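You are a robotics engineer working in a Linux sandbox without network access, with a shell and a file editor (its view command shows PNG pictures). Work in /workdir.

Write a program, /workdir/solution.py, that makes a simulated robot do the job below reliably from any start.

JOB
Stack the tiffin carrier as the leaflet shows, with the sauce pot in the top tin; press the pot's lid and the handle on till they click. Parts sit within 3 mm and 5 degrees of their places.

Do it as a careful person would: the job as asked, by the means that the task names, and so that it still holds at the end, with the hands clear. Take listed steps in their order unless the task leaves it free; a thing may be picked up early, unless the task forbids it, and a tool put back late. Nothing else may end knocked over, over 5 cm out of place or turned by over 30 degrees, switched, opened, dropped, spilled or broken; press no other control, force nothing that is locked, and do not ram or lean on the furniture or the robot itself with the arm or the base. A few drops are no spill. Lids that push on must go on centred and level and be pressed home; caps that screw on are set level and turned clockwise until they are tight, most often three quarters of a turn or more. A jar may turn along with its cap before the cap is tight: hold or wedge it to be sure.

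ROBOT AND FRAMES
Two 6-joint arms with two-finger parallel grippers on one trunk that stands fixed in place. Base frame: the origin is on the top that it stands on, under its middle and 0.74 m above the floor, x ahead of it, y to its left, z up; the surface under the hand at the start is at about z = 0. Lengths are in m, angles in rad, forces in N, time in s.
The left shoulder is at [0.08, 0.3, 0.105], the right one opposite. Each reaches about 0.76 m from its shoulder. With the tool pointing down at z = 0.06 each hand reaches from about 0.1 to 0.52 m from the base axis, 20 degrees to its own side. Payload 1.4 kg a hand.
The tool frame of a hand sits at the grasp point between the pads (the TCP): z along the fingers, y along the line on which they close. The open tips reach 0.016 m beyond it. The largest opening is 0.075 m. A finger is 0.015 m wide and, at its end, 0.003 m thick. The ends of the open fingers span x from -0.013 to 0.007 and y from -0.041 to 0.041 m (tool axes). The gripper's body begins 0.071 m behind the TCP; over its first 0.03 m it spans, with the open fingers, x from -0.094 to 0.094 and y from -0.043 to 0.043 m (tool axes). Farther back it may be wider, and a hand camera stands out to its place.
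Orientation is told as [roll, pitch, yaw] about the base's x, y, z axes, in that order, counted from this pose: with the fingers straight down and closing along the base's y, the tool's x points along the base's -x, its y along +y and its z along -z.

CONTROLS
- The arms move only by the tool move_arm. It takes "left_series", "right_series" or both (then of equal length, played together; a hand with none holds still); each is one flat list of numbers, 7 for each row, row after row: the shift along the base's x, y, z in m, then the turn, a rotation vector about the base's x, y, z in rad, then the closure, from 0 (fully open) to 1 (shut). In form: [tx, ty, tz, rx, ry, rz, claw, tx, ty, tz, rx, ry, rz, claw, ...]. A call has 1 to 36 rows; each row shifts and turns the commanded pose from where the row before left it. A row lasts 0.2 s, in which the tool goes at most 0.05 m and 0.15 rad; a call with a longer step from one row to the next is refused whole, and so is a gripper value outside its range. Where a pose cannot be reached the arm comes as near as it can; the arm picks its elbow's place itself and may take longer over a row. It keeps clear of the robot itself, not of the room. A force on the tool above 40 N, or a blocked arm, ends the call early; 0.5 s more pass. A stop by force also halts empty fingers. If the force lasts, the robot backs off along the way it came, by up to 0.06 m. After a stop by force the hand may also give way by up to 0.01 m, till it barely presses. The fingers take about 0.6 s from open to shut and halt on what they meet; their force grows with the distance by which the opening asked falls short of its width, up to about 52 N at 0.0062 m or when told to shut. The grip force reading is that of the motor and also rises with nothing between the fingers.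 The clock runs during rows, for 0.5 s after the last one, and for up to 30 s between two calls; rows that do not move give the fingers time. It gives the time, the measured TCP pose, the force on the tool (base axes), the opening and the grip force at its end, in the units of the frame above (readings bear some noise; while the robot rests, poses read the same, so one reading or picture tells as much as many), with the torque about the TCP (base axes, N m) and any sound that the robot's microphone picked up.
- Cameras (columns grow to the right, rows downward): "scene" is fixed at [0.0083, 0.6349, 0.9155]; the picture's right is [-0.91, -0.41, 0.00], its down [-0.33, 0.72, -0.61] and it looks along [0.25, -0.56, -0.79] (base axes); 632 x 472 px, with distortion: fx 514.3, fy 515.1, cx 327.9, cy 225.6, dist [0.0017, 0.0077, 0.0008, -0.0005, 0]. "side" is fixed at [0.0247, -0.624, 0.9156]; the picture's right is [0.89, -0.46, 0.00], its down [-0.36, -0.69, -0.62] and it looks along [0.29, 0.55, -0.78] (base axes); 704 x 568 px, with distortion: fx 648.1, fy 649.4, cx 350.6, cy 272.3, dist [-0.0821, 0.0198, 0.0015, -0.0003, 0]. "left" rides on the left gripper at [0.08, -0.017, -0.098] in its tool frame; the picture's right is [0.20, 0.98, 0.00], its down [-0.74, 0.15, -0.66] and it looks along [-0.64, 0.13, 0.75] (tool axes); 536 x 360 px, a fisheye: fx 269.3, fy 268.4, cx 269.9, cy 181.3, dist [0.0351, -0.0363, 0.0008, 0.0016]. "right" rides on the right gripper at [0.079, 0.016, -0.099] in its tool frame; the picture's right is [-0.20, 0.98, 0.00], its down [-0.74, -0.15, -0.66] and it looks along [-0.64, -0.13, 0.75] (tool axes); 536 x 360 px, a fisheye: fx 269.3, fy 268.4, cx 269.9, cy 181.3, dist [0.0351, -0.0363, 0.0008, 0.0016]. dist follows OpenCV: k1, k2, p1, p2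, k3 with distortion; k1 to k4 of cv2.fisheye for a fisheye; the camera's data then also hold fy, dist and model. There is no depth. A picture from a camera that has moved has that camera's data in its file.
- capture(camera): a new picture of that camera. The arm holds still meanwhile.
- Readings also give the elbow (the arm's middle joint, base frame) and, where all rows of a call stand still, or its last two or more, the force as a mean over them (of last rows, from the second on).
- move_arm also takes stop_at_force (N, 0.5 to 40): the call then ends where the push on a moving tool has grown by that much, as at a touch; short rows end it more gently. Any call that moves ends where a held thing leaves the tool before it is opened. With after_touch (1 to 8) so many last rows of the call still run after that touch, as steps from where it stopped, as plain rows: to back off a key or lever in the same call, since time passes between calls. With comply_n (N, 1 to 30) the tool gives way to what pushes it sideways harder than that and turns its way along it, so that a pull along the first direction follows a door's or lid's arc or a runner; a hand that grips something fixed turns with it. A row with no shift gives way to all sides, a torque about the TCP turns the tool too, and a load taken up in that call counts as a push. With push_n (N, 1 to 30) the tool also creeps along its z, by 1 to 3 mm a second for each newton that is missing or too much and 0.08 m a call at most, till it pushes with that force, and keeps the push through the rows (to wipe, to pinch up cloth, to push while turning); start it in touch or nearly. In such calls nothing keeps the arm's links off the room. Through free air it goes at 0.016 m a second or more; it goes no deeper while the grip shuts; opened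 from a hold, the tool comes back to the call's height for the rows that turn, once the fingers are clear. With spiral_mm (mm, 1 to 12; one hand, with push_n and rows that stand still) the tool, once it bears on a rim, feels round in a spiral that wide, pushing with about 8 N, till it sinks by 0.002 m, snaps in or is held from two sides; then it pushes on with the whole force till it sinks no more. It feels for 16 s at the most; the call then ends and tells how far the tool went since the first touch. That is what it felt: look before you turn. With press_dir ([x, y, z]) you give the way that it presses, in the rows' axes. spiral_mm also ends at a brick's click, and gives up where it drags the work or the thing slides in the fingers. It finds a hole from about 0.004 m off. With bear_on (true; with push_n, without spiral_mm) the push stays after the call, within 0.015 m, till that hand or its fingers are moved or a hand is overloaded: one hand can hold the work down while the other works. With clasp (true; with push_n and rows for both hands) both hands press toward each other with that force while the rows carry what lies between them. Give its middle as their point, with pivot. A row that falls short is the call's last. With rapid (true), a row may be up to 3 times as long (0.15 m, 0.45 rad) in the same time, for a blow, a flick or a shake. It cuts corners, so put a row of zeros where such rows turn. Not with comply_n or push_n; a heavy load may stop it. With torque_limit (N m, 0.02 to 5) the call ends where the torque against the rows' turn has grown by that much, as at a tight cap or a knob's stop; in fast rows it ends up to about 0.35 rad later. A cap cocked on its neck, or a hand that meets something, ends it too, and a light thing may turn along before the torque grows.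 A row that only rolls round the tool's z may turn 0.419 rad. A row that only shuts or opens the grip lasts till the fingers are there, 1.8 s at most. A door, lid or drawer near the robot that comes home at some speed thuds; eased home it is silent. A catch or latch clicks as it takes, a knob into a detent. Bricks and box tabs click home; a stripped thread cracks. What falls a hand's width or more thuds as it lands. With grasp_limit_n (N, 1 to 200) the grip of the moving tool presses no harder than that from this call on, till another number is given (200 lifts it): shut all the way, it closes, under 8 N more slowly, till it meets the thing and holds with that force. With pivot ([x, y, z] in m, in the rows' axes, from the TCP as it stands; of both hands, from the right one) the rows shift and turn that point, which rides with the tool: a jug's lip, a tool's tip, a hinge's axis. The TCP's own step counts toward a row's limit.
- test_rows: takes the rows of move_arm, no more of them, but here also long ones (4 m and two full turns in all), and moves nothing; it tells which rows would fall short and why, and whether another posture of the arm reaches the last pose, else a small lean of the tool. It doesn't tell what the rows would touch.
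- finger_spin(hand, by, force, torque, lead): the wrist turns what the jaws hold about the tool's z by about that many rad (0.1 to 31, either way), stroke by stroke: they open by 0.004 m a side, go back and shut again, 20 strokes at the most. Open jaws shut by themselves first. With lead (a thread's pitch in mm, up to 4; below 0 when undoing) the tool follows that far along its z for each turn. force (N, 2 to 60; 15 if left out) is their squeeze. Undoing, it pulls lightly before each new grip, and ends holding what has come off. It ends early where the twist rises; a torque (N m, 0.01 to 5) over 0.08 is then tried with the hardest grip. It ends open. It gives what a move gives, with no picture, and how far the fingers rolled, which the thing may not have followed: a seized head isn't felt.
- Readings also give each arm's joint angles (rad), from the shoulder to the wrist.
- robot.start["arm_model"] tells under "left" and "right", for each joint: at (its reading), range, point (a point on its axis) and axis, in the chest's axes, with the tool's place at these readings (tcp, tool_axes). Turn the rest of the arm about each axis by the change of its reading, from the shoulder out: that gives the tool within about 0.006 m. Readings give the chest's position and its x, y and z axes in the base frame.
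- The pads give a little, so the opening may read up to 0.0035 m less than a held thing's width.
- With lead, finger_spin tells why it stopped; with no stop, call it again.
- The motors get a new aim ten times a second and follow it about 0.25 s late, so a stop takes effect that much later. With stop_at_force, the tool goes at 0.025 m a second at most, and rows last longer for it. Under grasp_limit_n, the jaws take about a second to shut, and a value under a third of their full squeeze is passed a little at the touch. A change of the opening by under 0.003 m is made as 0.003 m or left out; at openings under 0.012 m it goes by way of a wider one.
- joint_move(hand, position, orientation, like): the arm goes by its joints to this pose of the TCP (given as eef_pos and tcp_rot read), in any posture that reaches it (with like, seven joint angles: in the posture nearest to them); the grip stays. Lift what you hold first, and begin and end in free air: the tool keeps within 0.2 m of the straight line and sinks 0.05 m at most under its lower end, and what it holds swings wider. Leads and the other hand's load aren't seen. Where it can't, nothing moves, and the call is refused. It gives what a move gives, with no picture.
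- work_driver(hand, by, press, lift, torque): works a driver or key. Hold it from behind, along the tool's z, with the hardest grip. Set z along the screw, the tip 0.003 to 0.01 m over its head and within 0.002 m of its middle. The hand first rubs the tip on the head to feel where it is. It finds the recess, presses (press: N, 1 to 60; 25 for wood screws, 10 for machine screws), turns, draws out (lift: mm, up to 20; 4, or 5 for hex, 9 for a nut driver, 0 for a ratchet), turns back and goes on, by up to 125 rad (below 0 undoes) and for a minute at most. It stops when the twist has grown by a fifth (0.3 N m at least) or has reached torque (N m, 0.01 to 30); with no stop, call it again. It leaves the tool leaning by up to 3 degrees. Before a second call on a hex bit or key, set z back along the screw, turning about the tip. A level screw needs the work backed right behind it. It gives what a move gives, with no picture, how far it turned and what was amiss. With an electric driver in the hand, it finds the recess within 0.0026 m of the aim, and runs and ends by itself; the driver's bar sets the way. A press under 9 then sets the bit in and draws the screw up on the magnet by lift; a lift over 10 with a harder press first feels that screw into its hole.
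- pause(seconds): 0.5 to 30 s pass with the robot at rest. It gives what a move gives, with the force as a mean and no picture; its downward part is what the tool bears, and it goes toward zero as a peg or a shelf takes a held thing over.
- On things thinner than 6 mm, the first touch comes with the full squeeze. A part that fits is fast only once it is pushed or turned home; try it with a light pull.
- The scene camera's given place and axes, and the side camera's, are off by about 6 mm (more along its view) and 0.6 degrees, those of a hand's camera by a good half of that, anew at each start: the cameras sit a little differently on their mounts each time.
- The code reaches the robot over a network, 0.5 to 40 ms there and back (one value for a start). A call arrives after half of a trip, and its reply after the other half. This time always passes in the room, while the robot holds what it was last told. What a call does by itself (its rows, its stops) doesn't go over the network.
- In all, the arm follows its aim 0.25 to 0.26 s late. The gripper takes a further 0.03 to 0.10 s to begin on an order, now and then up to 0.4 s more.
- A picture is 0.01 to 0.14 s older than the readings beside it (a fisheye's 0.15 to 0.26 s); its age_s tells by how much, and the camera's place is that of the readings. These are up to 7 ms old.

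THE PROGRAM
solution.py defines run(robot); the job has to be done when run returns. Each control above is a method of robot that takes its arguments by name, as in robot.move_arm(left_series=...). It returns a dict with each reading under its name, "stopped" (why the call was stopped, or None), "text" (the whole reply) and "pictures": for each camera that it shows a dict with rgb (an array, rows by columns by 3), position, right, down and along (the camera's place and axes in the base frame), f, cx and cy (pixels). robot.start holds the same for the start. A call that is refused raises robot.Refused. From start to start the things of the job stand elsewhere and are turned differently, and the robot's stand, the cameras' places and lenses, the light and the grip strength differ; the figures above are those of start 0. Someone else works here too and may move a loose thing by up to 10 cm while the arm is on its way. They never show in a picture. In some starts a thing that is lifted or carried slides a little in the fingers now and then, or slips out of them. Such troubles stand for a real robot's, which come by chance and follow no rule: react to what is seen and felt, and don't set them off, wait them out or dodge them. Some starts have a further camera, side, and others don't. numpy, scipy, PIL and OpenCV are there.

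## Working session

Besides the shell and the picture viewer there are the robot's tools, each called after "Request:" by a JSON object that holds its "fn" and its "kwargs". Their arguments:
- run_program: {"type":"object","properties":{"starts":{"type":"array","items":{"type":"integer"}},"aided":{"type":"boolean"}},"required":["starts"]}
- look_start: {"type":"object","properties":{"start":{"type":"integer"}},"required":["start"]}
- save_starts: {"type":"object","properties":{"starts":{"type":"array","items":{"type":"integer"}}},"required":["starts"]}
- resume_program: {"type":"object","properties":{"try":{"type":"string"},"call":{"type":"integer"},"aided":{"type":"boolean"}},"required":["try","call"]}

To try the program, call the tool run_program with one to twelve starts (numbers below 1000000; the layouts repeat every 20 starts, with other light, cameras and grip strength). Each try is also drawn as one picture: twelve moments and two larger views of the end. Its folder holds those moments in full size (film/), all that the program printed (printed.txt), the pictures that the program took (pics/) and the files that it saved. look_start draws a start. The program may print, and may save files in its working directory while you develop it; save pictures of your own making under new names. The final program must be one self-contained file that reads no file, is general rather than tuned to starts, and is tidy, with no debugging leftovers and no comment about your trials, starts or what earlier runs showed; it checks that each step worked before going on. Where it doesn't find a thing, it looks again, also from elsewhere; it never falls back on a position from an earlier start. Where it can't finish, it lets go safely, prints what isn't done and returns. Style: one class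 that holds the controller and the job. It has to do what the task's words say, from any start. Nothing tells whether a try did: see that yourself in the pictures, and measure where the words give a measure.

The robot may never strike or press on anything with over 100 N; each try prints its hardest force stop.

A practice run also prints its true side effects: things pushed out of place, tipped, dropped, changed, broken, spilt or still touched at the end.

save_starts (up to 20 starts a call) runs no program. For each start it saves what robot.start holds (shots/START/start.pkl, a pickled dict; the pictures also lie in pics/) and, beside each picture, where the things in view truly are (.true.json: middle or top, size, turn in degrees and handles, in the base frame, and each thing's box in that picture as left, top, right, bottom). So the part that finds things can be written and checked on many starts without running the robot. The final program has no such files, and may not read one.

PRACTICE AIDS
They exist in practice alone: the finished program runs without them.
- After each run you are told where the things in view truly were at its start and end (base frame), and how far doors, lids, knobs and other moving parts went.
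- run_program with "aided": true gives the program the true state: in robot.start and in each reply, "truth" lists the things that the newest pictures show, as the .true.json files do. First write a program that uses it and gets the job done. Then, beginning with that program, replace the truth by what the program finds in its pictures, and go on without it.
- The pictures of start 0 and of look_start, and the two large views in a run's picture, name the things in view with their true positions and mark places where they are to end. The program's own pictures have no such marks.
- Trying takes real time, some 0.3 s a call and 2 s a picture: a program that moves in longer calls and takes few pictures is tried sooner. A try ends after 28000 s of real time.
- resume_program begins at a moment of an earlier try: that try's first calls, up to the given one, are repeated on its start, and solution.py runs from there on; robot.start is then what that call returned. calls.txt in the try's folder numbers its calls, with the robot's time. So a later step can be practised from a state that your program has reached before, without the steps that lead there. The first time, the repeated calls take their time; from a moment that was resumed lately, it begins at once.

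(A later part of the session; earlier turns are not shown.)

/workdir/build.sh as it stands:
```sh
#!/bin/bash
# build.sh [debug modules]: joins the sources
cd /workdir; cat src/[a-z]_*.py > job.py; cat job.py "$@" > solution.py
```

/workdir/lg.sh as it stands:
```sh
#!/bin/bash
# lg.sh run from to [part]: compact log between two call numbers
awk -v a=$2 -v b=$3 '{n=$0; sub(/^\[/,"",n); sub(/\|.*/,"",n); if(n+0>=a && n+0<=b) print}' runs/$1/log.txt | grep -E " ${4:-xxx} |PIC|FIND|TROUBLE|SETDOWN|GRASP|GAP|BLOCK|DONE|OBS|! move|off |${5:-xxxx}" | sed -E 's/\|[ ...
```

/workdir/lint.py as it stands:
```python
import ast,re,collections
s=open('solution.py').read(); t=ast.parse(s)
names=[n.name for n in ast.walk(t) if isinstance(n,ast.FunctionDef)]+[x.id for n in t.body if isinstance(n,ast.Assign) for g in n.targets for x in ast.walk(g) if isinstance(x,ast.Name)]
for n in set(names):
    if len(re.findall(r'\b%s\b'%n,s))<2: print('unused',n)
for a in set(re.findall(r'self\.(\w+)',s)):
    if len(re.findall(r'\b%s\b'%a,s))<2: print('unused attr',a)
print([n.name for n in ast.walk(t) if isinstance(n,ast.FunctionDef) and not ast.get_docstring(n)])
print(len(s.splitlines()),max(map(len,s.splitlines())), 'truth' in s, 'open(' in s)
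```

Request:
{"fn": "run_program", "kwargs": {"starts": [503,508,514,516], "aided": true}}

```text
start 503: the program ran to its end; ended at 2056 s after 1286 calls; force stops 0; side effects: none; picture: runs/033_start503/film.png
truly, at the start (base frame, m): green tiffin tin middle [0.505, -0.291, 0.031], turned -145.0 degrees; yellow tiffin tin middle [0.213, 0.218, 0.029], turned 76.0 degrees; blue tiffin tin middle [0.235, 0.016, 0.031], turned 176.0 degrees; pink tiffin tin middle [0.449, 0.455, 0.031], turned 29.0 degrees; white sauce pot middle [0.312, 0.352, 0.022], turned 28.0 degrees; cream tiffin cover middle [0.47, 0.265, 0.022], turned -90.0 degrees; red pot lid middle [0.338, -0.248, 0.016], turned -47.0 degrees; tiffin handle middle [0.432, -0.053, 0.019], turned -126.0 degrees; tiffin frame middle [0.405, 0.1, 0.113], turned -90.0 degrees; grey drying board middle [0.385, 0.1, 0.004], turned -90.0 degrees; label feeder middle [0.321, -0.55, 0.038], turned -90.0 degrees; delivery label middle [0.295, -0.55, 0.075], turned -90.0 degrees; tiffin carrier leaflet middle [0.637, 0.1, 0.133], turned -90.0 degrees; prawn dumpling pack middle [0.125, -0.565, 0.02], turned -87.0 degrees
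truly, at the end (base frame, m): green tiffin tin middle [0.406, 0.1, 0.035], turned -90.0 degrees; yellow tiffin tin middle [0.406, 0.099, 0.076], turned 90.0 degrees; blue tiffin tin middle [0.406, 0.099, 0.117], turned -90.0 degrees; pink tiffin tin middle [0.406, 0.099, 0.157], turned -90.0 degrees; white sauce pot middle [0.407, 0.099, 0.155], turned 46.0 degrees; cream tiffin cover middle [0.406, 0.099, 0.19], turned -118.0 degrees; red pot lid middle [0.407, 0.099, 0.166], turned 122.0 degrees; tiffin handle middle [0.406, 0.1, 0.234], turned 90.0 degrees; delivery label middle [0.295, -0.55, 0.075], turned -90.0 degrees; label feeder middle [0.321, -0.55, 0.038], turned -90.0 degrees; tiffin frame middle [0.406, 0.1, 0.113], turned -90.0 degrees; grey drying board middle [0.385, 0.1, 0.004], turned -90.0 degrees; prawn dumpling pack middle [0.125, -0.565, 0.02], turned -87.0 degrees; chicken dumpling pack middle [0.025, -0.565, 0.02], turned -87.0 degrees
yellow set0 DONE 314
pot in hand 515
pot dropped([0.288, 0.452, 0.022], 0) in hand 551
pot dropped([0.348, 0.329, 0.03], 100) set0 DONE 701
lid in hand 742
passed lid dropped([0.316, 0.301, 0.016], 180) in hand 832
passed lid dropped([0.281, -0.173, 0.016], 180) in hand 916
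passed lid dropped([0.261, -0.069, 0.016], 180) DONE 1060
The tiffin carrier is stacked and closed.

start 508: the program ran to its end; ended at 2196 s after 1343 calls; force stops 0; side effects: none; picture: runs/033_start508/film.png
truly, at the start (base frame, m): green tiffin tin middle [0.452, -0.335, 0.031], turned 88.0 degrees; yellow tiffin tin middle [0.205, 0.19, 0.031], turned 97.0 degrees; blue tiffin tin middle [0.219, -0.094, 0.031], turned 81.0 degrees; pink tiffin tin middle [0.439, 0.459, 0.031], turned -119.0 degrees; white sauce pot middle [0.263, 0.428, 0.022], turned -141.0 degrees; cream tiffin cover middle [0.42, 0.215, 0.022], turned -90.0 degrees; red pot lid middle [0.281, -0.341, 0.016], turned -54.0 degrees; tiffin handle middle [0.395, -0.161, 0.019], turned -80.0 degrees; tiffin frame middle [0.355, 0.05, 0.113], turned -90.0 degrees; grey drying board middle [0.335, 0.05, 0.004], turned -90.0 degrees; tiffin carrier leaflet middle [0.587, 0.05, 0.133], turned -90.0 degrees; label feeder middle [0.271, -0.6, 0.038], turned -90.0 degrees; delivery label middle [0.245, -0.6, 0.075], turned -90.0 degrees
truly, at the end (base frame, m): green tiffin tin middle [0.356, 0.05, 0.035], turned 90.0 degrees; yellow tiffin tin middle [0.356, 0.049, 0.076], turned 90.0 degrees; blue tiffin tin middle [0.356, 0.049, 0.117], turned 90.0 degrees; pink tiffin tin middle [0.355, 0.049, 0.158], turned 90.0 degrees; white sauce pot middle [0.355, 0.048, 0.155], turned 10.0 degrees; cream tiffin cover middle [0.356, 0.05, 0.19], turned -120.0 degrees; red pot lid middle [0.355, 0.048, 0.166], turned 17.0 degrees; tiffin handle middle [0.355, 0.049, 0.234], turned 90.0 degrees; delivery label middle [0.245, -0.6, 0.075], turned -90.0 degrees; tiffin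 frame middle [0.355, 0.049, 0.113], turned -90.0 degrees; label feeder middle [0.271, -0.6, 0.038], turned -90.0 degrees; grey drying board middle [0.335, 0.05, 0.004], turned -90.0 degrees; prawn dumpling pack middle [0.075, -0.615, 0.02], turned -87.0 degrees; chicken dumpling pack middle [-0.025, -0.615, 0.02], turned -87.0 degrees
pot in hand 422
pot dropped([0.253, 0.196, 0.03], 86) [pot part is not where it was] set0 in hand 529
pot dropped([0.324, 0.313, 0.03], 100) set0 [pot part does not go down into its place] set0 DONE 782
lid in hand 810
passed lid dropped([0.295, -0.226, 0.016], 180) in hand 889
passed lid dropped([0.277, 0.352, 0.016], 180) in hand 946
passed lid dropped([0.261, -0.197, 0.016], 180) set0 DONE 1173
The tiffin carrier is stacked and closed.

start 514: the program ran to its end; ended at 2258 s after 1470 calls; force stops 0; side effects: none; picture: runs/033_start514/film.png
truly, at the start (base frame, m): green tiffin tin middle [0.505, -0.409, 0.031], turned 57.0 degrees; yellow tiffin tin middle [0.249, 0.218, 0.031], turned 44.0 degrees; blue tiffin tin middle [0.235, -0.11, 0.031], turned 49.0 degrees; pink tiffin tin middle [0.486, 0.332, 0.031], turned 126.0 degrees; white sauce pot middle [0.334, 0.389, 0.022], turned -172.0 degrees; cream tiffin cover middle [0.47, 0.165, 0.022], turned -90.0 degrees; red pot lid middle [0.351, -0.423, 0.015], turned -16.0 degrees; tiffin handle middle [0.413, -0.182, 0.019], turned -56.0 degrees; tiffin frame middle [0.405, 0.0, 0.113], turned -90.0 degrees; grey drying board middle [0.385, 0.0, 0.004], turned -90.0 degrees; label feeder middle [0.321, -0.65, 0.038], turned -90.0 degrees; delivery label middle [0.295, -0.65, 0.075], turned -90.0 degrees; tiffin carrier leaflet middle [0.637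, 0.0, 0.133], turned -90.0 degrees
truly, at the end (base frame, m): green tiffin tin middle [0.405, 0.001, 0.035], turned 90.0 degrees; yellow tiffin tin middle [0.405, 0.0, 0.076], turned 90.0 degrees; blue tiffin tin middle [0.405, -0.001, 0.117], turned 90.0 degrees; pink tiffin tin middle [0.405, 0.0, 0.158], turned 90.0 degrees; white sauce pot middle [0.406, 0.001, 0.155], turned -168.0 degrees; cream tiffin cover middle [0.407, 0.0, 0.19], turned -109.0 degrees; red pot lid middle [0.406, 0.001, 0.166], turned -157.0 degrees; tiffin handle middle [0.405, 0.0, 0.234], turned 90.0 degrees; delivery label middle [0.295, -0.65, 0.075], turned -90.0 degrees; tiffin frame middle [0.405, 0.0, 0.113], turned -90.0 degrees; grey drying board middle [0.385, 0.0, 0.004], turned -90.0 degrees; label feeder middle [0.321, -0.65, 0.038], turned -90.0 degrees; prawn dumpling pack middle [0.125, -0.665, 0.02], turned -87.0 degrees
truly, parts that move: brown carton left top flap turns from 90 (shut) to 0 (open) degrees: 0 at the start, 0 to 0 on the way, 0 at the end
pot in hand 489
pot dropped([0.336, 0.205, 0.03], 100) set0 in hand 722
pot dropped([0.406, -0.284, 0.03], 100) set0 DONE 959
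lid in hand 992
passed lid dropped([0.27, -0.225, 0.016], 180) in hand 1070
passed lid dropped([0.31, 0.322, 0.016], 180) in hand 1137
passed lid dropped([0.273, -0.211, 0.016], 180) DONE 1277
The tiffin carrier is stacked and closed.

start 516: the program ran to its end; ended at 2011 s after 1254 calls; force stops 0; side effects: none; picture: runs/033_start516/film.png
truly, at the start (base frame, m): green tiffin tin middle [0.531, -0.345, 0.031], turned -146.0 degrees; yellow tiffin tin middle [0.222, 0.219, 0.03], turned -39.0 degrees; blue tiffin tin middle [0.222, -0.036, 0.03], turned 159.0 degrees; pink tiffin tin middle [0.538, 0.327, 0.031], turned -36.0 degrees; white sauce pot middle [0.359, 0.358, 0.022], turned 29.0 degrees; cream tiffin cover middle [0.47, 0.165, 0.022], turned -90.0 degrees; red pot lid middle [0.378, -0.276, 0.016], turned -164.0 degrees; tiffin handle middle [0.5, -0.085, 0.019], turned 93.0 degrees; tiffin frame middle [0.405, 0.0, 0.113], turned -90.0 degrees; grey drying board middle [0.385, 0.0, 0.004], turned -90.0 degrees; label feeder middle [0.321, -0.65, 0.038], turned -90.0 degrees; delivery label middle [0.295, -0.65, 0.075], turned -90.0 degrees; tiffin carrier leaflet middle [0.637, 0.0, 0.133], turned -90.0 degrees
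truly, at the end (base frame, m): green tiffin tin middle [0.406, 0.0, 0.035], turned -90.0 degrees; yellow tiffin tin middle [0.406, 0.001, 0.076], turned -90.0 degrees; blue tiffin tin middle [0.405, 0.001, 0.117], turned 91.0 degrees; pink tiffin tin middle [0.404, 0.001, 0.158], turned -90.0 degrees; white sauce pot middle [0.403, 0.0, 0.155], turned 92.0 degrees; cream tiffin cover middle [0.405, 0.001, 0.19], turned -108.0 degrees; red pot lid middle [0.403, 0.0, 0.166], turned -31.0 degrees; tiffin handle middle [0.405, 0.0, 0.234], turned 91.0 degrees; delivery label middle [0.295, -0.65, 0.075], turned -90.0 degrees; tiffin frame middle [0.405, 0.0, 0.113], turned -90.0 degrees; grey drying board middle [0.385, 0.0, 0.004], turned -90.0 degrees; label feeder middle [0.321, -0.65, 0.038], turned -90.0 degrees; prawn dumpling pack middle [0.125, -0.665, 0.02], turned -87.0 degrees
pot in hand 478
pot dropped([0.332, 0.201, 0.022], 0) in hand 520
pot dropped([0.338, 0.303, 0.03], 100) set0 DONE 675
lid [lid part is not where it was] in hand 715
passed lid dropped([0.339, -0.127, 0.016], 180) [lid part cannot be passed from hand to hand] in hand 819
passed lid dropped([0.373, 0.275, 0.016], 180) [lid part lies the other way up] in hand 902
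passed lid dropped([0.389, -0.334, 0.016], 180) DONE 1033
The tiffin carrier is stacked and closed.
```

```bash
cd /workdir && cp final_a.py solution.py; for r in 503 508 514 516; do echo == $r; grep -E "TROUBLE|HANDOVER|OFFERED|PASSED|SETDOWN|DROPPED|BLOCKED|heard" runs/033_start$r/log.txt | sed -E 's/\|[0-9]*\]/]/' | cut -c1-120; done
```

```text
== 503
[197] SETDOWN
[517]    ! move_arm {'stopped': 'stopped in row 16 (left hand): the held thing left the tool; the commanded pose is now 
[524] DROPPED ([0.288, 0.452, 0.022], -77.0, 0, [0.008, 0.035])
[560] DROPPED ([0.348, 0.329, 0.03], -61.0, 100, [-0.002, 0.063])
[592] SETDOWN
[750] DROPPED ([0.316, 0.301, 0.016], -72.0, 180, [0.008, 0.024])
[783] HANDOVER lid left
[795] OFFERED [0.39 0.02 0.25] lean 45
[832] PASSED e[10.9  7.1 -3.6] t86/85
[841] DROPPED ([0.281, -0.173, 0.016], 132.0, 180, [0.008, 0.024])
[872] HANDOVER lid right
[878] OFFERED [0.33 0.03 0.21] lean 45
[916] PASSED e[ 9.4 -2.3 -0. ] t97/94
[925] DROPPED ([0.261, -0.069, 0.016], -166.0, 180, [0.008, 0.024])
[955] HANDOVER lid right
[962] OFFERED [0.26 0.   0.29] lean 45
[991] PASSED e[16.5 -8.1 -8.2] t85/83
[1046]    ! move_arm {'heard': 'snap'}
[1181] BLOCKED 12 [-0.4  0.1 -4.8 -0.4  0.6  0.5] [-0.2 -1.3  1.4]
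[1269]    ! move_arm {'stopped': 'stopped in row 11 (left hand): the arm was blocked; the commanded pose is now the meas
== 508
[429] DROPPED ([0.253, 0.196, 0.03], -150.0, 86, [0.004, 0.057])
[447] TROUBLE 'the pot part is not where it was')
[481] SETDOWN
[537] DROPPED ([0.324, 0.313, 0.03], 89.0, 100, [0.002, 0.058])
[572] SETDOWN
[660] TROUBLE 'the pot part does not go down into its place')
[669] SETDOWN
[817] DROPPED ([0.295, -0.226, 0.016], 107.0, 180, [0.008, 0.024])
[844] HANDOVER lid right
[853] OFFERED [ 0.24 -0.03  0.28] lean 40
[889] PASSED e[ 2.2  2.  -1.8] t83/83
[896] DROPPED ([0.277, 0.352, 0.016], 152.0, 180, [0.008, 0.024])
[918] HANDOVER lid left
[925] OFFERED [ 0.3  -0.04  0.31] lean 35
[946] PASSED e[ 1.5 -0.4 -0.3] t78/80
[949]    ! move_arm {'heard': 'thud'}
[953] DROPPED ([0.261, -0.197, 0.016], 154.0, 180, [0.008, 0.024])
[976] HANDOVER lid right
[984] OFFERED [ 0.24 -0.03  0.27] lean 40
[1019] PASSED e[ 1.6  0.7 -1.8] t90/90
[1069]    ! move_arm {'heard': 'snap'}
[1269] BLOCKED 7 [-0.5 -1.6 -4.3 -0.5  0.6 -0.7] [-0.7 -0.2 -0.2]
[1321]    ! move_arm {'heard': 'snap'}
== 514
[507] DROPPED ([0.336, 0.205, 0.03], -78.0, 100, [0.002, 0.059])
[588] SETDOWN
[733]    ! move_arm {'heard': 'thud'}
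[736] DROPPED ([0.406, -0.284, 0.03], 99.0, 100, [0.003, 0.058])
[789] SETDOWN
[1000] DROPPED ([0.27, -0.225, 0.016], -122.0, 180, [0.008, 0.024])
[1026] HANDOVER lid right
[1033] OFFERED [ 0.18 -0.01  0.24] lean 40
[1070] PASSED e[ 9.1 -4.3 -1.3] t89/89
[1078] DROPPED ([0.31, 0.322, 0.016], -135.0, 180, [0.008, 0.024])
[1102] HANDOVER lid left
[1111] OFFERED [ 0.37 -0.    0.24] lean 45
[1137] PASSED e[11.8  2.3 -5.7] t93/90
[1146] DROPPED ([0.273, -0.211, 0.016], 107.0, 180, [0.008, 0.024])
[1167] HANDOVER lid right
[1175] OFFERED [ 0.38 -0.03  0.28] lean 35
[1214] PASSED e[ 12.3 -11.6 -11.5] t90/84
[1263]    ! move_arm {'heard': 'snap'}
[1452]    ! move_arm {'heard': 'snap'}
== 516
[485] DROPPED ([0.332, 0.201, 0.022], 86.0, 0, [0.008, 0.035])
[524]    ! move_arm {'heard': 'thud'}
[527] DROPPED ([0.338, 0.303, 0.03], 149.0, 100, [-0.003, 0.064])
[570] SETDOWN
[690] TROUBLE 'the lid part is not where it was')
[723] DROPPED ([0.339, -0.127, 0.016], -41.0, 180, [0.008, 0.024])
[751] HANDOVER lid right
[755]    ! move_arm {'stopped': 'stopped in row 22 (right hand): the held thing left the tool; the commanded pose is now
[757] TROUBLE 'the lid part cannot be passed from hand to hand')
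[785] HANDOVER lid right
[794] OFFERED [0.24 0.11 0.16] lean 35
[819] PASSED e[-3.9  1.8  0.1] t63/63
[828] DROPPED ([0.373, 0.275, 0.016], -25.0, 180, [0.008, 0.024])
[836] TROUBLE 'the lid part lies the other way up')
[860] HANDOVER lid left
[869] OFFERED [ 0.25 -0.05  0.21] lean 45
[902] PASSED e[-3.7  2.4 -3. ] t96/94
[909] DROPPED ([0.389, -0.334, 0.016], -146.0, 180, [0.008, 0.024])
[939] HANDOVER lid right
[946] OFFERED [ 0.26 -0.04  0.32] lean 35
[972] PASSED e[-2.9  0.4 -0.1] t78/79
[1020]    ! move_arm {'heard': 'snap'}
[1235]    ! move_arm {'stopped': 'stopped in row 11 (right hand): the arm was blocked; the commanded pose is now the mea
```

View /workdir/runs/033_start516/film.png

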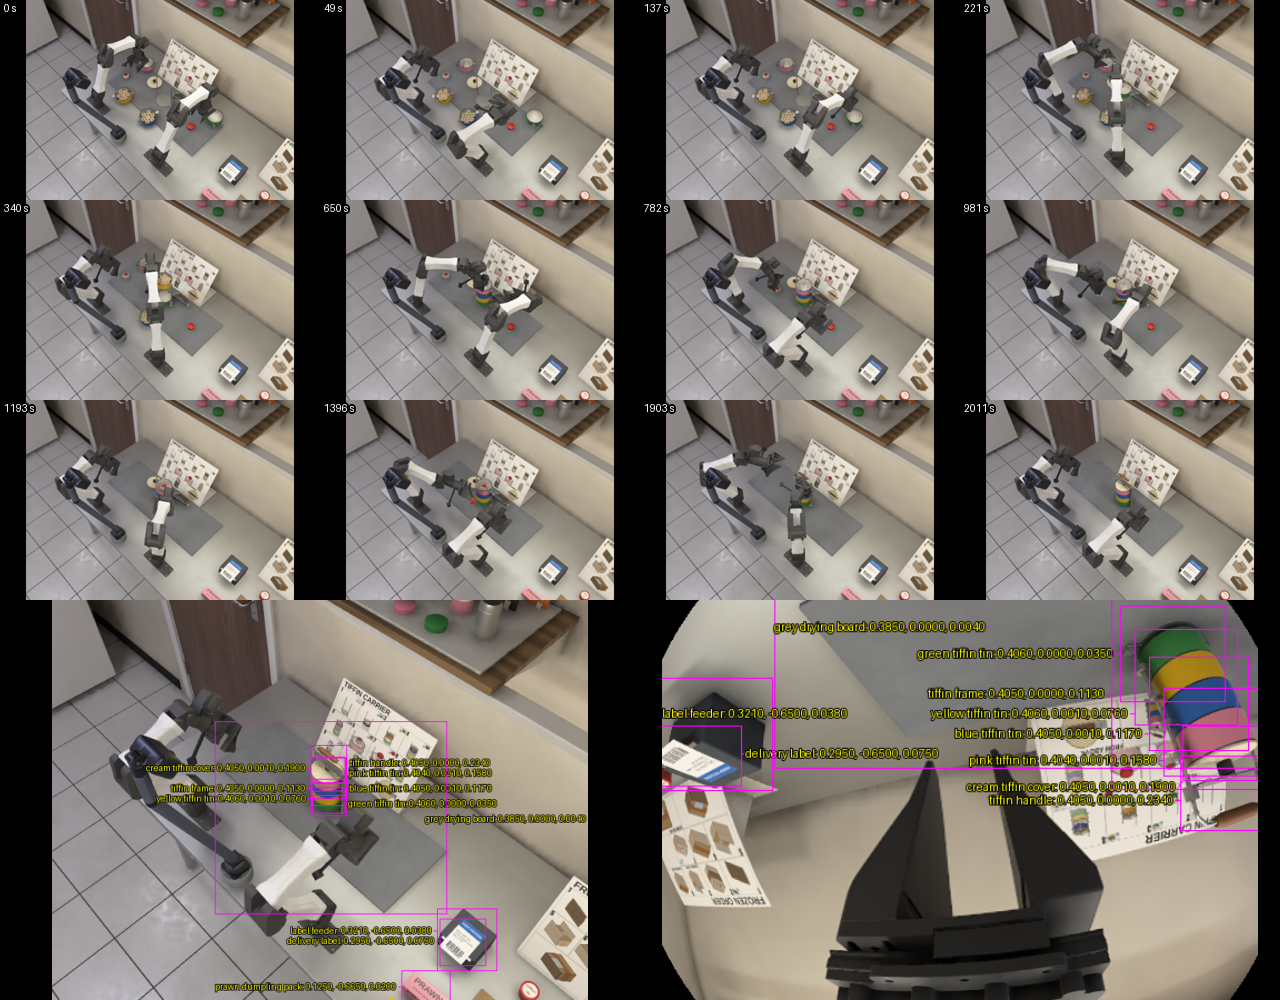

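```bash
cd /workdir && awk '{n=$0; sub(/^\[/,"",n); sub(/\|.*/,"",n); if(n+0>=1255 && n+0<=1282) print}' runs/033_start503/log.txt | grep -vE "sup |PIC" | cut -c1-260; echo; awk '{n=$0; sub(/^\[/,"",n); sub(/\|.*/,"",n); if(n+0>=1220 && n+0<=1250) print}' runs/033_start516/log.txt | grep -vE "sup |PIC" | cut -c1-260; echo; grep -l "arm was blocked" runs/0[23]*/log.txt | wc -l; ls runs/0[23]*/log.txt | wc -l; W=130 ./lg.sh 033_start508 600 665 pot | tail -22
```

```text
[1259|2181]   off handle h2: 0.9 -0.8 t0.3 [-2.4  1.1  1.8] ([0.406, 0.1, 0.235], 90.0, 1) ([0.405, 0.1, 0.113], -90.0)
[1261|2193]   push [-1.7  0.8  6.1  0.1  0.  -0. ] [396.6 108.3 255.2] [-0.62 -0.45  2.39  0.04  0.04  1.4 ] {'lid'}
[1263|2203]   push [-1.3  0.1  9.7  0.1 -0.1  0. ] [397.5 108.1 248.8] [-0.62 -0.42  2.42  0.16  0.05  1.38] {'lid'}
[1266|2216]   push [-0.2  0.1 14.2  0.  -0.1  0. ] [396.8 107.2 246.7] [-0.62 -0.4   2.45  0.25  0.06  1.36] {'lid'}
[1268|2226]   push [-3.2  1.7 17.9  0.  -0.2 -0. ] [396.9 107.7 242.1] [-0.62 -0.38  2.48  0.34  0.07  1.34] {'lid'}
[1269|2235]    ! move_arm {'stopped': 'stopped in row 11 (left hand): the arm was blocked; the commanded pose is now the measured one', 'heard': 'snap', 'stopped in row 11 (left hand)': 'the arm was blocked; the commanded pose is now the measured one'}
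[1271|2240]   push [-2.3  1.4  0.9 -0.1 -0.2 -0. ] [398.4 107.1 255.1] [-0.62 -0.35  2.51  0.44  0.08  1.32] {'handle', 'lid'}
[1271|2240] PRESS {'handle', 'lid'}
[1280|2259]   creep 5 [ 0.3 -0.2  3.2  0.  -0.6 -0.1] [0.4 0.  0.9]
[1282|2261]   off handle h0: 2.0 -0.4 t0.6 ([0.406, 0.1, 0.234], 90.0, 0) ([0.406, 0.1, 0.113], -90.0)
[1282|2261] DONE handle ([0.406, 0.1, 0.234], 90.0, 0, [0.205, 0.262])
[1282|2261] route right 1 0.0s

[1225|2133]   off handle h2: 0.4 0.6 t0.8 [-0.3 -0.9  1.3] ([0.406, 0.0, 0.235], 91.0, 1) ([0.405, 0.0, 0.113], -90.0)
[1227|2146]   push [-0.3  0.1  5.9 -0.2 -0.  -0. ] [392.3  -2.6 251.4] [ 0.85  0.    2.55 -1.05  0.58  1.38] {'lid'}
[1230|2160]   push [-0.9 -0.3  9.6 -0.  -0.3 -0.1] [392.6  -1.6 247.5] [ 0.85  0.03  2.58 -0.93  0.59  1.36] {'lid'}
[1232|2170]   push [-0.8  0.4 13.4 -0.1 -0.2 -0.1] [392.5  -0.9 245.3] [ 0.85  0.05  2.6  -0.85  0.59  1.34] {'lid'}
[1234|2181]   push [-1.8 -0.8 16.6  0.1 -0.2 -0.1] [392.6   1.1 236.7] [ 0.85  0.07  2.63 -0.74  0.59  1.31] {'lid'}
[1235|2189]    ! move_arm {'stopped': 'stopped in row 11 (right hand): the arm was blocked; the commanded pose is now the measured one', 'heard': 'snap', 'stopped in row 11 (right hand)': 'the arm was blocked; the commanded pose is now the measured one'}
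[1237|2195]   push [ 0.  -0.1  1.  -0.1 -0.4 -0.2] [390.4  -1.  250.9] [ 0.86  0.1   2.66 -0.63  0.59  1.3 ] {'lid', 'handle'}
[1237|2195] PRESS {'lid', 'handle'}
[1245|2213]   creep 4 [ 0.7  0.4  1.9  0.6 -0.6 -0.1] [-0.7 -0.1  0. ]
[1247|2216]   off handle h0: 0.9 0.5 t0.4 ([0.405, 0.0, 0.234], 91.0, 0) ([0.405, 0.0, 0.113], -90.0)
[1247|2216] DONE handle ([0.405, 0.0, 0.234], 91.0, 0, [0.205, 0.262])
[1247|2216] route right 2 0.2s
[1250|2224] route left 1 0.0s

5
45
[603] GRASP pot left take 0.92 both 0.37 lean 30
[608] PIC 116 left [608] pot sup 0.85 m1.00 sh 0.72 sur 6 e[ 1.2 -1.7 1.8] t2/0
[611] PIC 117 left [611] pot sup 0.84 m1.00 sh 0.72 sur 4 e[ 1.3 -1.7 1.7] t2/0
[616] GAP 0.0380 force 16 [ 1. -0.8 0.8]
[619] PIC 118 left [619] pot sup 0.72 m1.00 sh 0.54 sur 4 e[ 3.9 0.4 -0.8] t0/0
[622] PIC 119 right [624] OBS ['right', 'left']
[628] PIC 120 right [628] pot sup 0.76 m1.00 sh 0.58 sur 2 e[ 2. -1. -0.] t0/1
[629] PIC 121 left [629] pot sup 0.77 m1.00 sh 0.53 sur 4 e[ 1.8 -0.7 -0.2] t0/1
[634] PIC 122 right [634] pot sup 0.85 m1.00 sh 0.46 sur 11 e[0.6 0.3 0. ] t1/1
[635] PIC 123 left [635] pot sup 0.80 m1.00 sh 0.54 sur 1 e[0.6 0.3 0.1] t1/1
[635] off pot h50: 1.2 1.2 t0.0 [-0.3 1. -1.4] ([0.355, 0.051, 0.206], 10.0, 1) ([0.355, 0.05, 0.113], -90.0)
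[642] PIC 124 right [642] pot sup 0.85 m1.00 sh 0.46 sur 5 e[ 1. -0.2 0.2] t0/1
[643] PIC 125 left [643] pot sup 0.81 m1.00 sh 0.50 sur 2 e[ 1.1 -0.2 0.3] t0/1
[643] off pot h16: 1.3 -1.1 t0.4 [-0.4 0.1 -1.1] ([0.354, 0.051, 0.171], 10.0, 1) ([0.355, 0.05, 0.113], -90.0)
[647] PIC 126 right [647] pot sup 0.80 m1.00 sh 0.46 sur 5 e[0.3 0.3 0.9] t0/1
[648] PIC 127 left [648] pot sup 0.78 m1.00 sh 0.53 sur 2 e[ 0.3 -0.1 1.1] t1/1
[648] off pot h16: 0.9 0.8 t0.9 [-0.6 -0.3 -0.3] ([0.356, 0.051, 0.172], 10.0, 1) ([0.355, 0.05, 0.113], -90.0)
[659] PIC 128 right [659] pot sup 0.79 m1.00 sh 0.38 sur 22 e[-0.3 0. -0.4] t1/2
[660] PIC 129 left [660] pot sup 0.79 m1.00 sh 0.27 sur 30 e[ 2.6 -4.8 -2.4] t2/2
[660] off pot h0: 7.3 -1.4 t2.1 [0.2 0.2 2.4] ([0.357, 0.051, 0.156], 11.0, 2) ([0.355, 0.05, 0.113], -90.0)
[660] TROUBLE 'the pot part does not go down into its place')
[660] off pot h0: 7.3 -1.4 t2.1 [0.2 0.2 2.4] ([0.357, 0.051, 0.156], 11.0, 2) ([0.355, 0.05, 0.113], -90.0)
```

```bash
cd /workdir && cat runs/03[0-3]*/log.txt runs/029*/log.txt 2>/dev/null | grep -E " lid sup| NEW lid" | grep -v old | sed -E 's/.* t([0-9]+)\/([0-9]+).*/\1 \2/' | awk '{a=($1>130?"down":($1<50?"up":"edge")); b=($2>130?"down":($2<50?"up":"edge")); c["believed " a " / truly " b]++} END{for(k in c) print k, c[k]}'; ./build.sh && python3 lint.py; python3 -m pyflakes solution.py 2>&1 | head; awk 'length>122' solution.py | wc -l; grep -nE "print\(|open\(|pickle|truth|import " solution.py; grep -n "#" solution.py | grep -v -- "-----" ; wc -l solution.py; cat face.py | head -30
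```

```text
believed up / truly up 225
believed edge / truly edge 74
believed up / truly down 4
believed down / truly down 133
unused run
unused __init__
['shift', 'spin', 'inv', 'turned', 'placed', 'unit', 'tilt_of', 'yaw_of', 'arm_root', 'tool_at', 'in_picture', 'camera_pose', 'circle', 'box', 'drum', 'depth_outside', 'tin_shape', 'handle_shape', 'frame_shape', 'leaflet_shape', 'upright_grasps', 'toppled', 'run', '__init__', 'doubt', 'read_tool', 'gap', 'root_error', 'camera_on_tool', 'known', 'nudge', 'snap', 'held', 'share_seen', 'wrench', 'set_fingers', 'park', 'release', 'next_part', 'relative', 'draw', 'via', 'clear', 'sight', 'sight']
2016 121 False False
python3.13: No module named pyflakes
0
7:import contextlib
8:import functools
9:import itertools
11:import cv2
12:import numpy as np
13:from scipy.spatial import ConvexHull
14:from scipy.spatial.transform import Rotation
1984:                print(f'Setback: {trouble}.')
1999:        print(f'The {hand} arm could not be drawn back.')
2008:            print(f'Stopped, because {trouble}.')
2012:        print('Not in place: ' + ', '.join(missing) + '.' if missing else 'The tiffin carrier is stacked and closed.')
310:# Hue in degrees, its tolerance, and the least and most chroma of each paint.
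378:# The share of its outline that has to lie on edges for a part to count as found.
380:# From how far away a part can be told.
382:# The pitch of the grid on which the top is searched.
409:# Balls that cover upper arm, forearm and wrist, each in its link's frame.
417:# The trunk between the arms, its pole and the wall; and where the leaflet may stand.
446:# For the parts that can be set upright again: their grasps when toppled, and the tilts in
447:# degrees at which they may be let go.
455:# For each part, in the leaflet's order: what it sits on and how high, how far above that it is
456:# brought in and lined up, its width between the fingers, the squeeze (N) and its grasps.
465:# By how many mm the fingers open beyond a part's width, the limit of a press (N), and the rest posture.
2016 solution.py
from rp import *
import json
FL=shift(UP*14.2*MM)@spin('x',np.pi)
def measures(J,view,T):
    if inv(T)[2,3]>7*MM: T=T@FL
    eye=inv(T)[:3,3]; el=np.arcsin(-eye[2]/np.linalg.norm(eye))/DEG
    far=spin('z',np.arctan2(eye[1],eye[0])+np.pi)
    out=[]
    for R,z in ((21.5,6),(22.8,0),(17,13),(8,0)):
        p=placed(far,wall_patch(R,z)); uv=pixels(view,placed(T,p))
        if not J.in_sight(view['camera'],placed(J.camera(view['camera'])@T,p),'lid').all(): return None
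        out.append(cv2.remap(view['channels'][...,0],uv[None].astype(np.float32),None,cv2.INTER_LINEAR)[0])
    return [el,np.linalg.norm(eye)]+[np.median(out[0]/o) for o in out[1:]]
def pos():
    st=pickle.load(open('shots/4014/start.pkl','rb'))
    for f in '726_right 734_left 738_left 747_left 764_left 968_left 974_left 977_left 992_left 688_right 695_right 707_right'.split():
        J=TiffinJob(types.SimpleNamespace(Refused=KeyError,start=st)); cam=f.split('_')[1]
        pic=json.load(open('runs/028_start4014/pics/%s.json'%f)); pic['rgb']=cv2.imread('runs/028_start4014/pics/%s.png'%f)[...,::-1].copy()
        J.posture={h:PARK.copy() for h in SIDE}; J.posture[cam]=joints_for(cam,camera_pose(pic)@inv(J.mount[cam]))
        view=J.prepare(cam,pic); fit=J.detect(view,'lid')
        print(f,fit and ('%.2f'%fit['support'],np.round(measures(J,view,fit['pose']) or 0,2)))
def neg(runs):
    for run in runs:
        for f in sorted(glob.glob(run+'/s[0-9]*.pkl')):
            s=pickle.load(open(f,'rb'))
            if s['cam'] not in SIDE or 'lid' not in s['state']['value'] or 'lid' in s['state']['done'] or 'lid' in s['state']['holder']: continue
            J,view=load(run,int(f[-7:-4]))
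            T=inv(J.camera(view['camera']))@J.part('lid')
            if np.linalg.norm(T[:3,3])>.36: continue
            fit=J.track(view,'lid',J.slack('lid'))
```

```bash
cd /workdir && sed -n '/def shut_on/,/# -* stacking/p' src/g_job.py; sed -n '/def meetings/,$p' src/d_plan.py
```

```text
    def shut_on(self, hand, name, grasp):
        """Shuts the fingers if they have got to their grasp; tells whether they now hold the part."""
        if np.linalg.norm((self.part(name) @ grasp - self.tool(hand))[:3, 3]) < 6.5 * MM:
            self.set_fingers(hand, 0, grasp_limit_n=STEPS[name]['squeeze'])
        if not self.grips(hand, name):
            return False
        self.believe(name, inv(self.tool(hand)) @ self.part(name), spread(2, 2, 3, 3))
        self.holder[name] = hand
        return True

    def take(self, name):
        """Picks a part up, looking at it on the way."""
        ease, _, hand, grasp = self.choose_grasp(name, self.part(name))
        if ease < -0.2:
            raise Trouble(f'no hand gets at the {name} part')
        planned, step = self.part(name), STEPS[name]
        self.park(OTHER[hand])
        self.set_fingers(hand, (step['width'] + TAKING_ROOM) * MM)
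        self.travel(hand, self.joints_to(hand, self.backed_off(name, planned @ grasp, 0.045)))
        for by, within in ((0.045, 4 * MM), (0.022, 1.5 * MM)):
            self.creep(hand, self.backed_off(name, self.part(name) @ grasp, by), within)
            fit = self.look(hand, [name])[1][name]
            if not fit or np.linalg.norm((self.part(name) - planned)[:3, 3]) > 0.03:
                raise Trouble(f'the {name} part is not where it was')
            if self.part(name)[:3, 2] @ planned[:3, 2] < 0:
                raise Trouble(f'the {name} part lies the other way up')
        self.creep(hand, self.backed_off(name, self.part(name) @ grasp, 0.022), 1.5 * MM)
        self.creep(hand, self.part(name) @ grasp, 1.2 * MM, 5)
        if not self.shut_on(hand, name, grasp):
            self.withdraw(hand, name)
            raise Trouble(f'the fingers missed the {name} part')
        if self.at_stack(name):
            self.see_in_hand(hand)
            return
        taken = self.tool(hand)
        self.glide(hand, shift(UP * 0.055) @ taken)
        self.check_hold(hand)
        if not self.see_in_hand(hand):
            self.put_down(hand, taken)
            raise Trouble(f'the {name} part is not seen in the hand')

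    def withdraw(self, hand, name):
        """Opens the fingers a little and draws them off a part."""
        self.set_fingers(hand, (STEPS[name]['width'] + LEAVING_ROOM) * MM)
        self.creep(hand, self.backed_off(name, self.tool(hand), 0.024), 4 * MM)

    def release(self, hand):
        name = self.held(hand)
        self.loosen(name, spread(2, 2, 3, 3))
        self.withdraw(hand, name)

    def put_down(self, hand, tool):
        """Lowers the held part onto what is under it, at about this pose of the tool, and lets go."""
        self.creep(hand, shift(UP * 0.008) @ tool, 2 * MM, 4)
        self.touch_down(hand, 9)
        self.release(hand)

    def free_spots(self, hand, name, rests, least_room):
        """Poses on the board, out of these ways of resting, in which a hand can leave its part."""
        draw, count, skin = self.random, 2000, SHAPES[name]['skin']
        rests = shift(-placed(rests, skin)[..., 2].min(-1)[:, None] * UP) @ rests
        spots = self.part('frame')[:3, 3] + draw.uniform([-0.12, -0.35, 0], [0.06, 0.35, 0], (count, 3))
        poses = shift(spots) @ spin('z', draw.uniform(0, 2 * np.pi, count)) @ draw.choice(rests, count)
        room = np.min([self.part_distance(other, placed(poses, skin)).min(-1)
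                       for other in self.known() if other != name], 0)
        poses = poses[room > least_room]
        tools = poses @ inv(self.value[name])
        tools = np.array([shift(UP * 0.055) @ tools, self.backed_off(name, tools, 0.024), tools])
        return poses[self.ease(hand, name, tools, LEAVING_ROOM) > 0.15]

    def set_down(self, hand):
        """Lays the held part on a free spot of the board, turned so that it is easy to take again.
        A pot or lid that cannot be held upright there is let go as nearly upright as can be."""
        name = self.held(hand)
        grasp = inv(self.value[name])
        if name in RIGHTING:
            choices = [pose(np.outer([tilt, -tilt], [0, 0, 0, *grasp[:3, 1]]) * DEG) for tilt in RIGHTING[name]['tilts']]
        else:
            choices = [np.vstack([lie['rest'] @ spin('z', [0, np.pi]) for lie in self.resting_poses(name)])]
        searches = [(0.06, 5), (0.025, 1)] if name in RIGHTING else [(0.025, 5), (0.025, 1), (0.015, 1)]
        for (least_room, enough), rests in itertools.product(searches, choices):
            poses = self.free_spots(hand, name, rests, least_room)
            if len(poses) >= enough:
                break
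        else:
            raise Trouble(f'there is no spot to set the {name} part down')
        effort = travel_of(self.joints_to(hand, poses @ grasp) - self.posture[hand])
        poses = poses[effort <= np.quantile(effort, 0.5 if name in RIGHTING else 1)]
        tool = max(poses[:10], key=lambda T: self.choose_grasp(name, T)[1]) @ grasp
        self.park(OTHER[hand])
        self.travel(hand, self.joints_to(hand, shift(UP * 0.055) @ tool))
        self.put_down(hand, tool)

    def offer(self, giver):
        """Holds a part out to the other hand and brings that one near; gives the grasp for it."""
        name, taker = self.held(giver), OTHER[giver]
        self.set_fingers(taker, (STEPS[name]['width'] + TAKING_ROOM) * MM)
        for posture, grasp in self.meetings(giver):
            with contextlib.suppress(Trouble):
                self.park(taker)
                self.travel(giver, posture)
                self.travel(taker, self.joints_to(taker, self.part(name) @ grasp @ shift(-UP * 0.07)))
                return grasp
            if name not in self.holder:
                break
        raise Trouble(f'the {name} part cannot be passed from hand to hand')

    def hand_over(self, giver):
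        """Passes a part that is held by its underside to the other hand, which takes it by its top."""
        name, taker, grasp = self.held(giver), OTHER[giver], self.offer(giver)
        fits = []
        for by in (0.07, 0.045, 0.025):
            self.creep(taker, self.part(name) @ grasp @ shift(-UP * by), 2 * MM)
            fits.append(self.look(taker, [name])[1][name])
        self.check_hold(giver)
        if any(fits[1:]):
            for by in (0.025, 0):
                self.creep(taker, self.part(name) @ grasp @ shift(-UP * by), 1.2 * MM, 5)
            self.shut_on(taker, name, grasp)
        if self.holder[name] != taker:
            self.draw_back(taker, name)
            raise Trouble(f'the {taker} hand did not get the {name} part')
        self.draw_back(giver, name)
        self.check_hold(taker)
        self.park(giver)
        self.see_in_hand(taker)

    def draw_back(self, hand, name):
        """Opens the fingers and draws them straight back from a part that the other hand holds."""
        self.set_fingers(hand, (STEPS[name]['width'] + TAKING_ROOM) * MM)
        self.creep(hand, self.tool(hand) @ shift(-UP * 0.06), 5 * MM)

    # ------------------------------------------------------------ stacking
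    def meetings(self, giver):
        """Postures in which a hand can offer its part to the other one, each with a grasp that
        crosses its own and suits the placing; the best first."""
        name, taker, draw, count = self.held(giver), OTHER[giver], self.random.uniform, 80000
        own, grasps = inv(self.value[name]), STEPS[name]['grasps']
        placing = self.ease_of_placing(taker, name, grasps).max(0)
        picks = self.random.choice(np.flatnonzero(placing > placing.max() - 0.4), count)
        turns = np.arctan2(own[1, 1], own[0, 1]) + np.pi * draw(0, 1, count).round() + draw(-15, 15, count) * DEG
        grasps = spin('z', turns) @ grasps[picks]
        poses = (shift(draw([0.15, -0.2, 0.1], [0.42, 0.2, 0.35], (count, 3))) @ spin('z', draw(-1, 1, count))
                 @ spin('x', SIDE[giver] * draw(45, 135, count) * DEG) @ spin('z', draw(0, 2 * np.pi, count)))
        drawn_back = shift(-UP * np.array([[0.07], [0.03], [0]]))[:, None]
        ways = {giver: self.joints_to(giver, poses @ own @ drawn_back),
                taker: self.joints_to(taker, poses @ grasps @ drawn_back)}
        room = np.minimum(*[joint_room(q).min(0) for q in ways.values()])
        merit, found = room.clip(None, 0.35) + 0.3 * placing[picks] - 0.6 * poses[:, 2, 3], []

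        def clear(hand, i):
            with self.imagine({OTHER[hand]: ways[OTHER[hand]][-1, i]}):
                balls = self.arm_balls(hand, ways[hand][:, i], (STEPS[name]['width'] + TAKING_ROOM) * MM)
                return self.clearance(hand, balls, ignore=(name,), floor=0.05).min() > 6 * MM

        for i in sorted(np.flatnonzero(room > 0.15), key=lambda i: -merit[i])[:1000]:
            if len(found) < 5 and all(clear(hand, i) for hand in SIDE):
                found.append((ways[giver][-1, i], grasps[i]))
        return found
```

```bash
cd /workdir && ./build.sh && cp solution.py final_b.py && python3 -c "import solution" && md5sum solution.py
```

```text
a23bcb89622171eff809ef5de43b4361  solution.py
```

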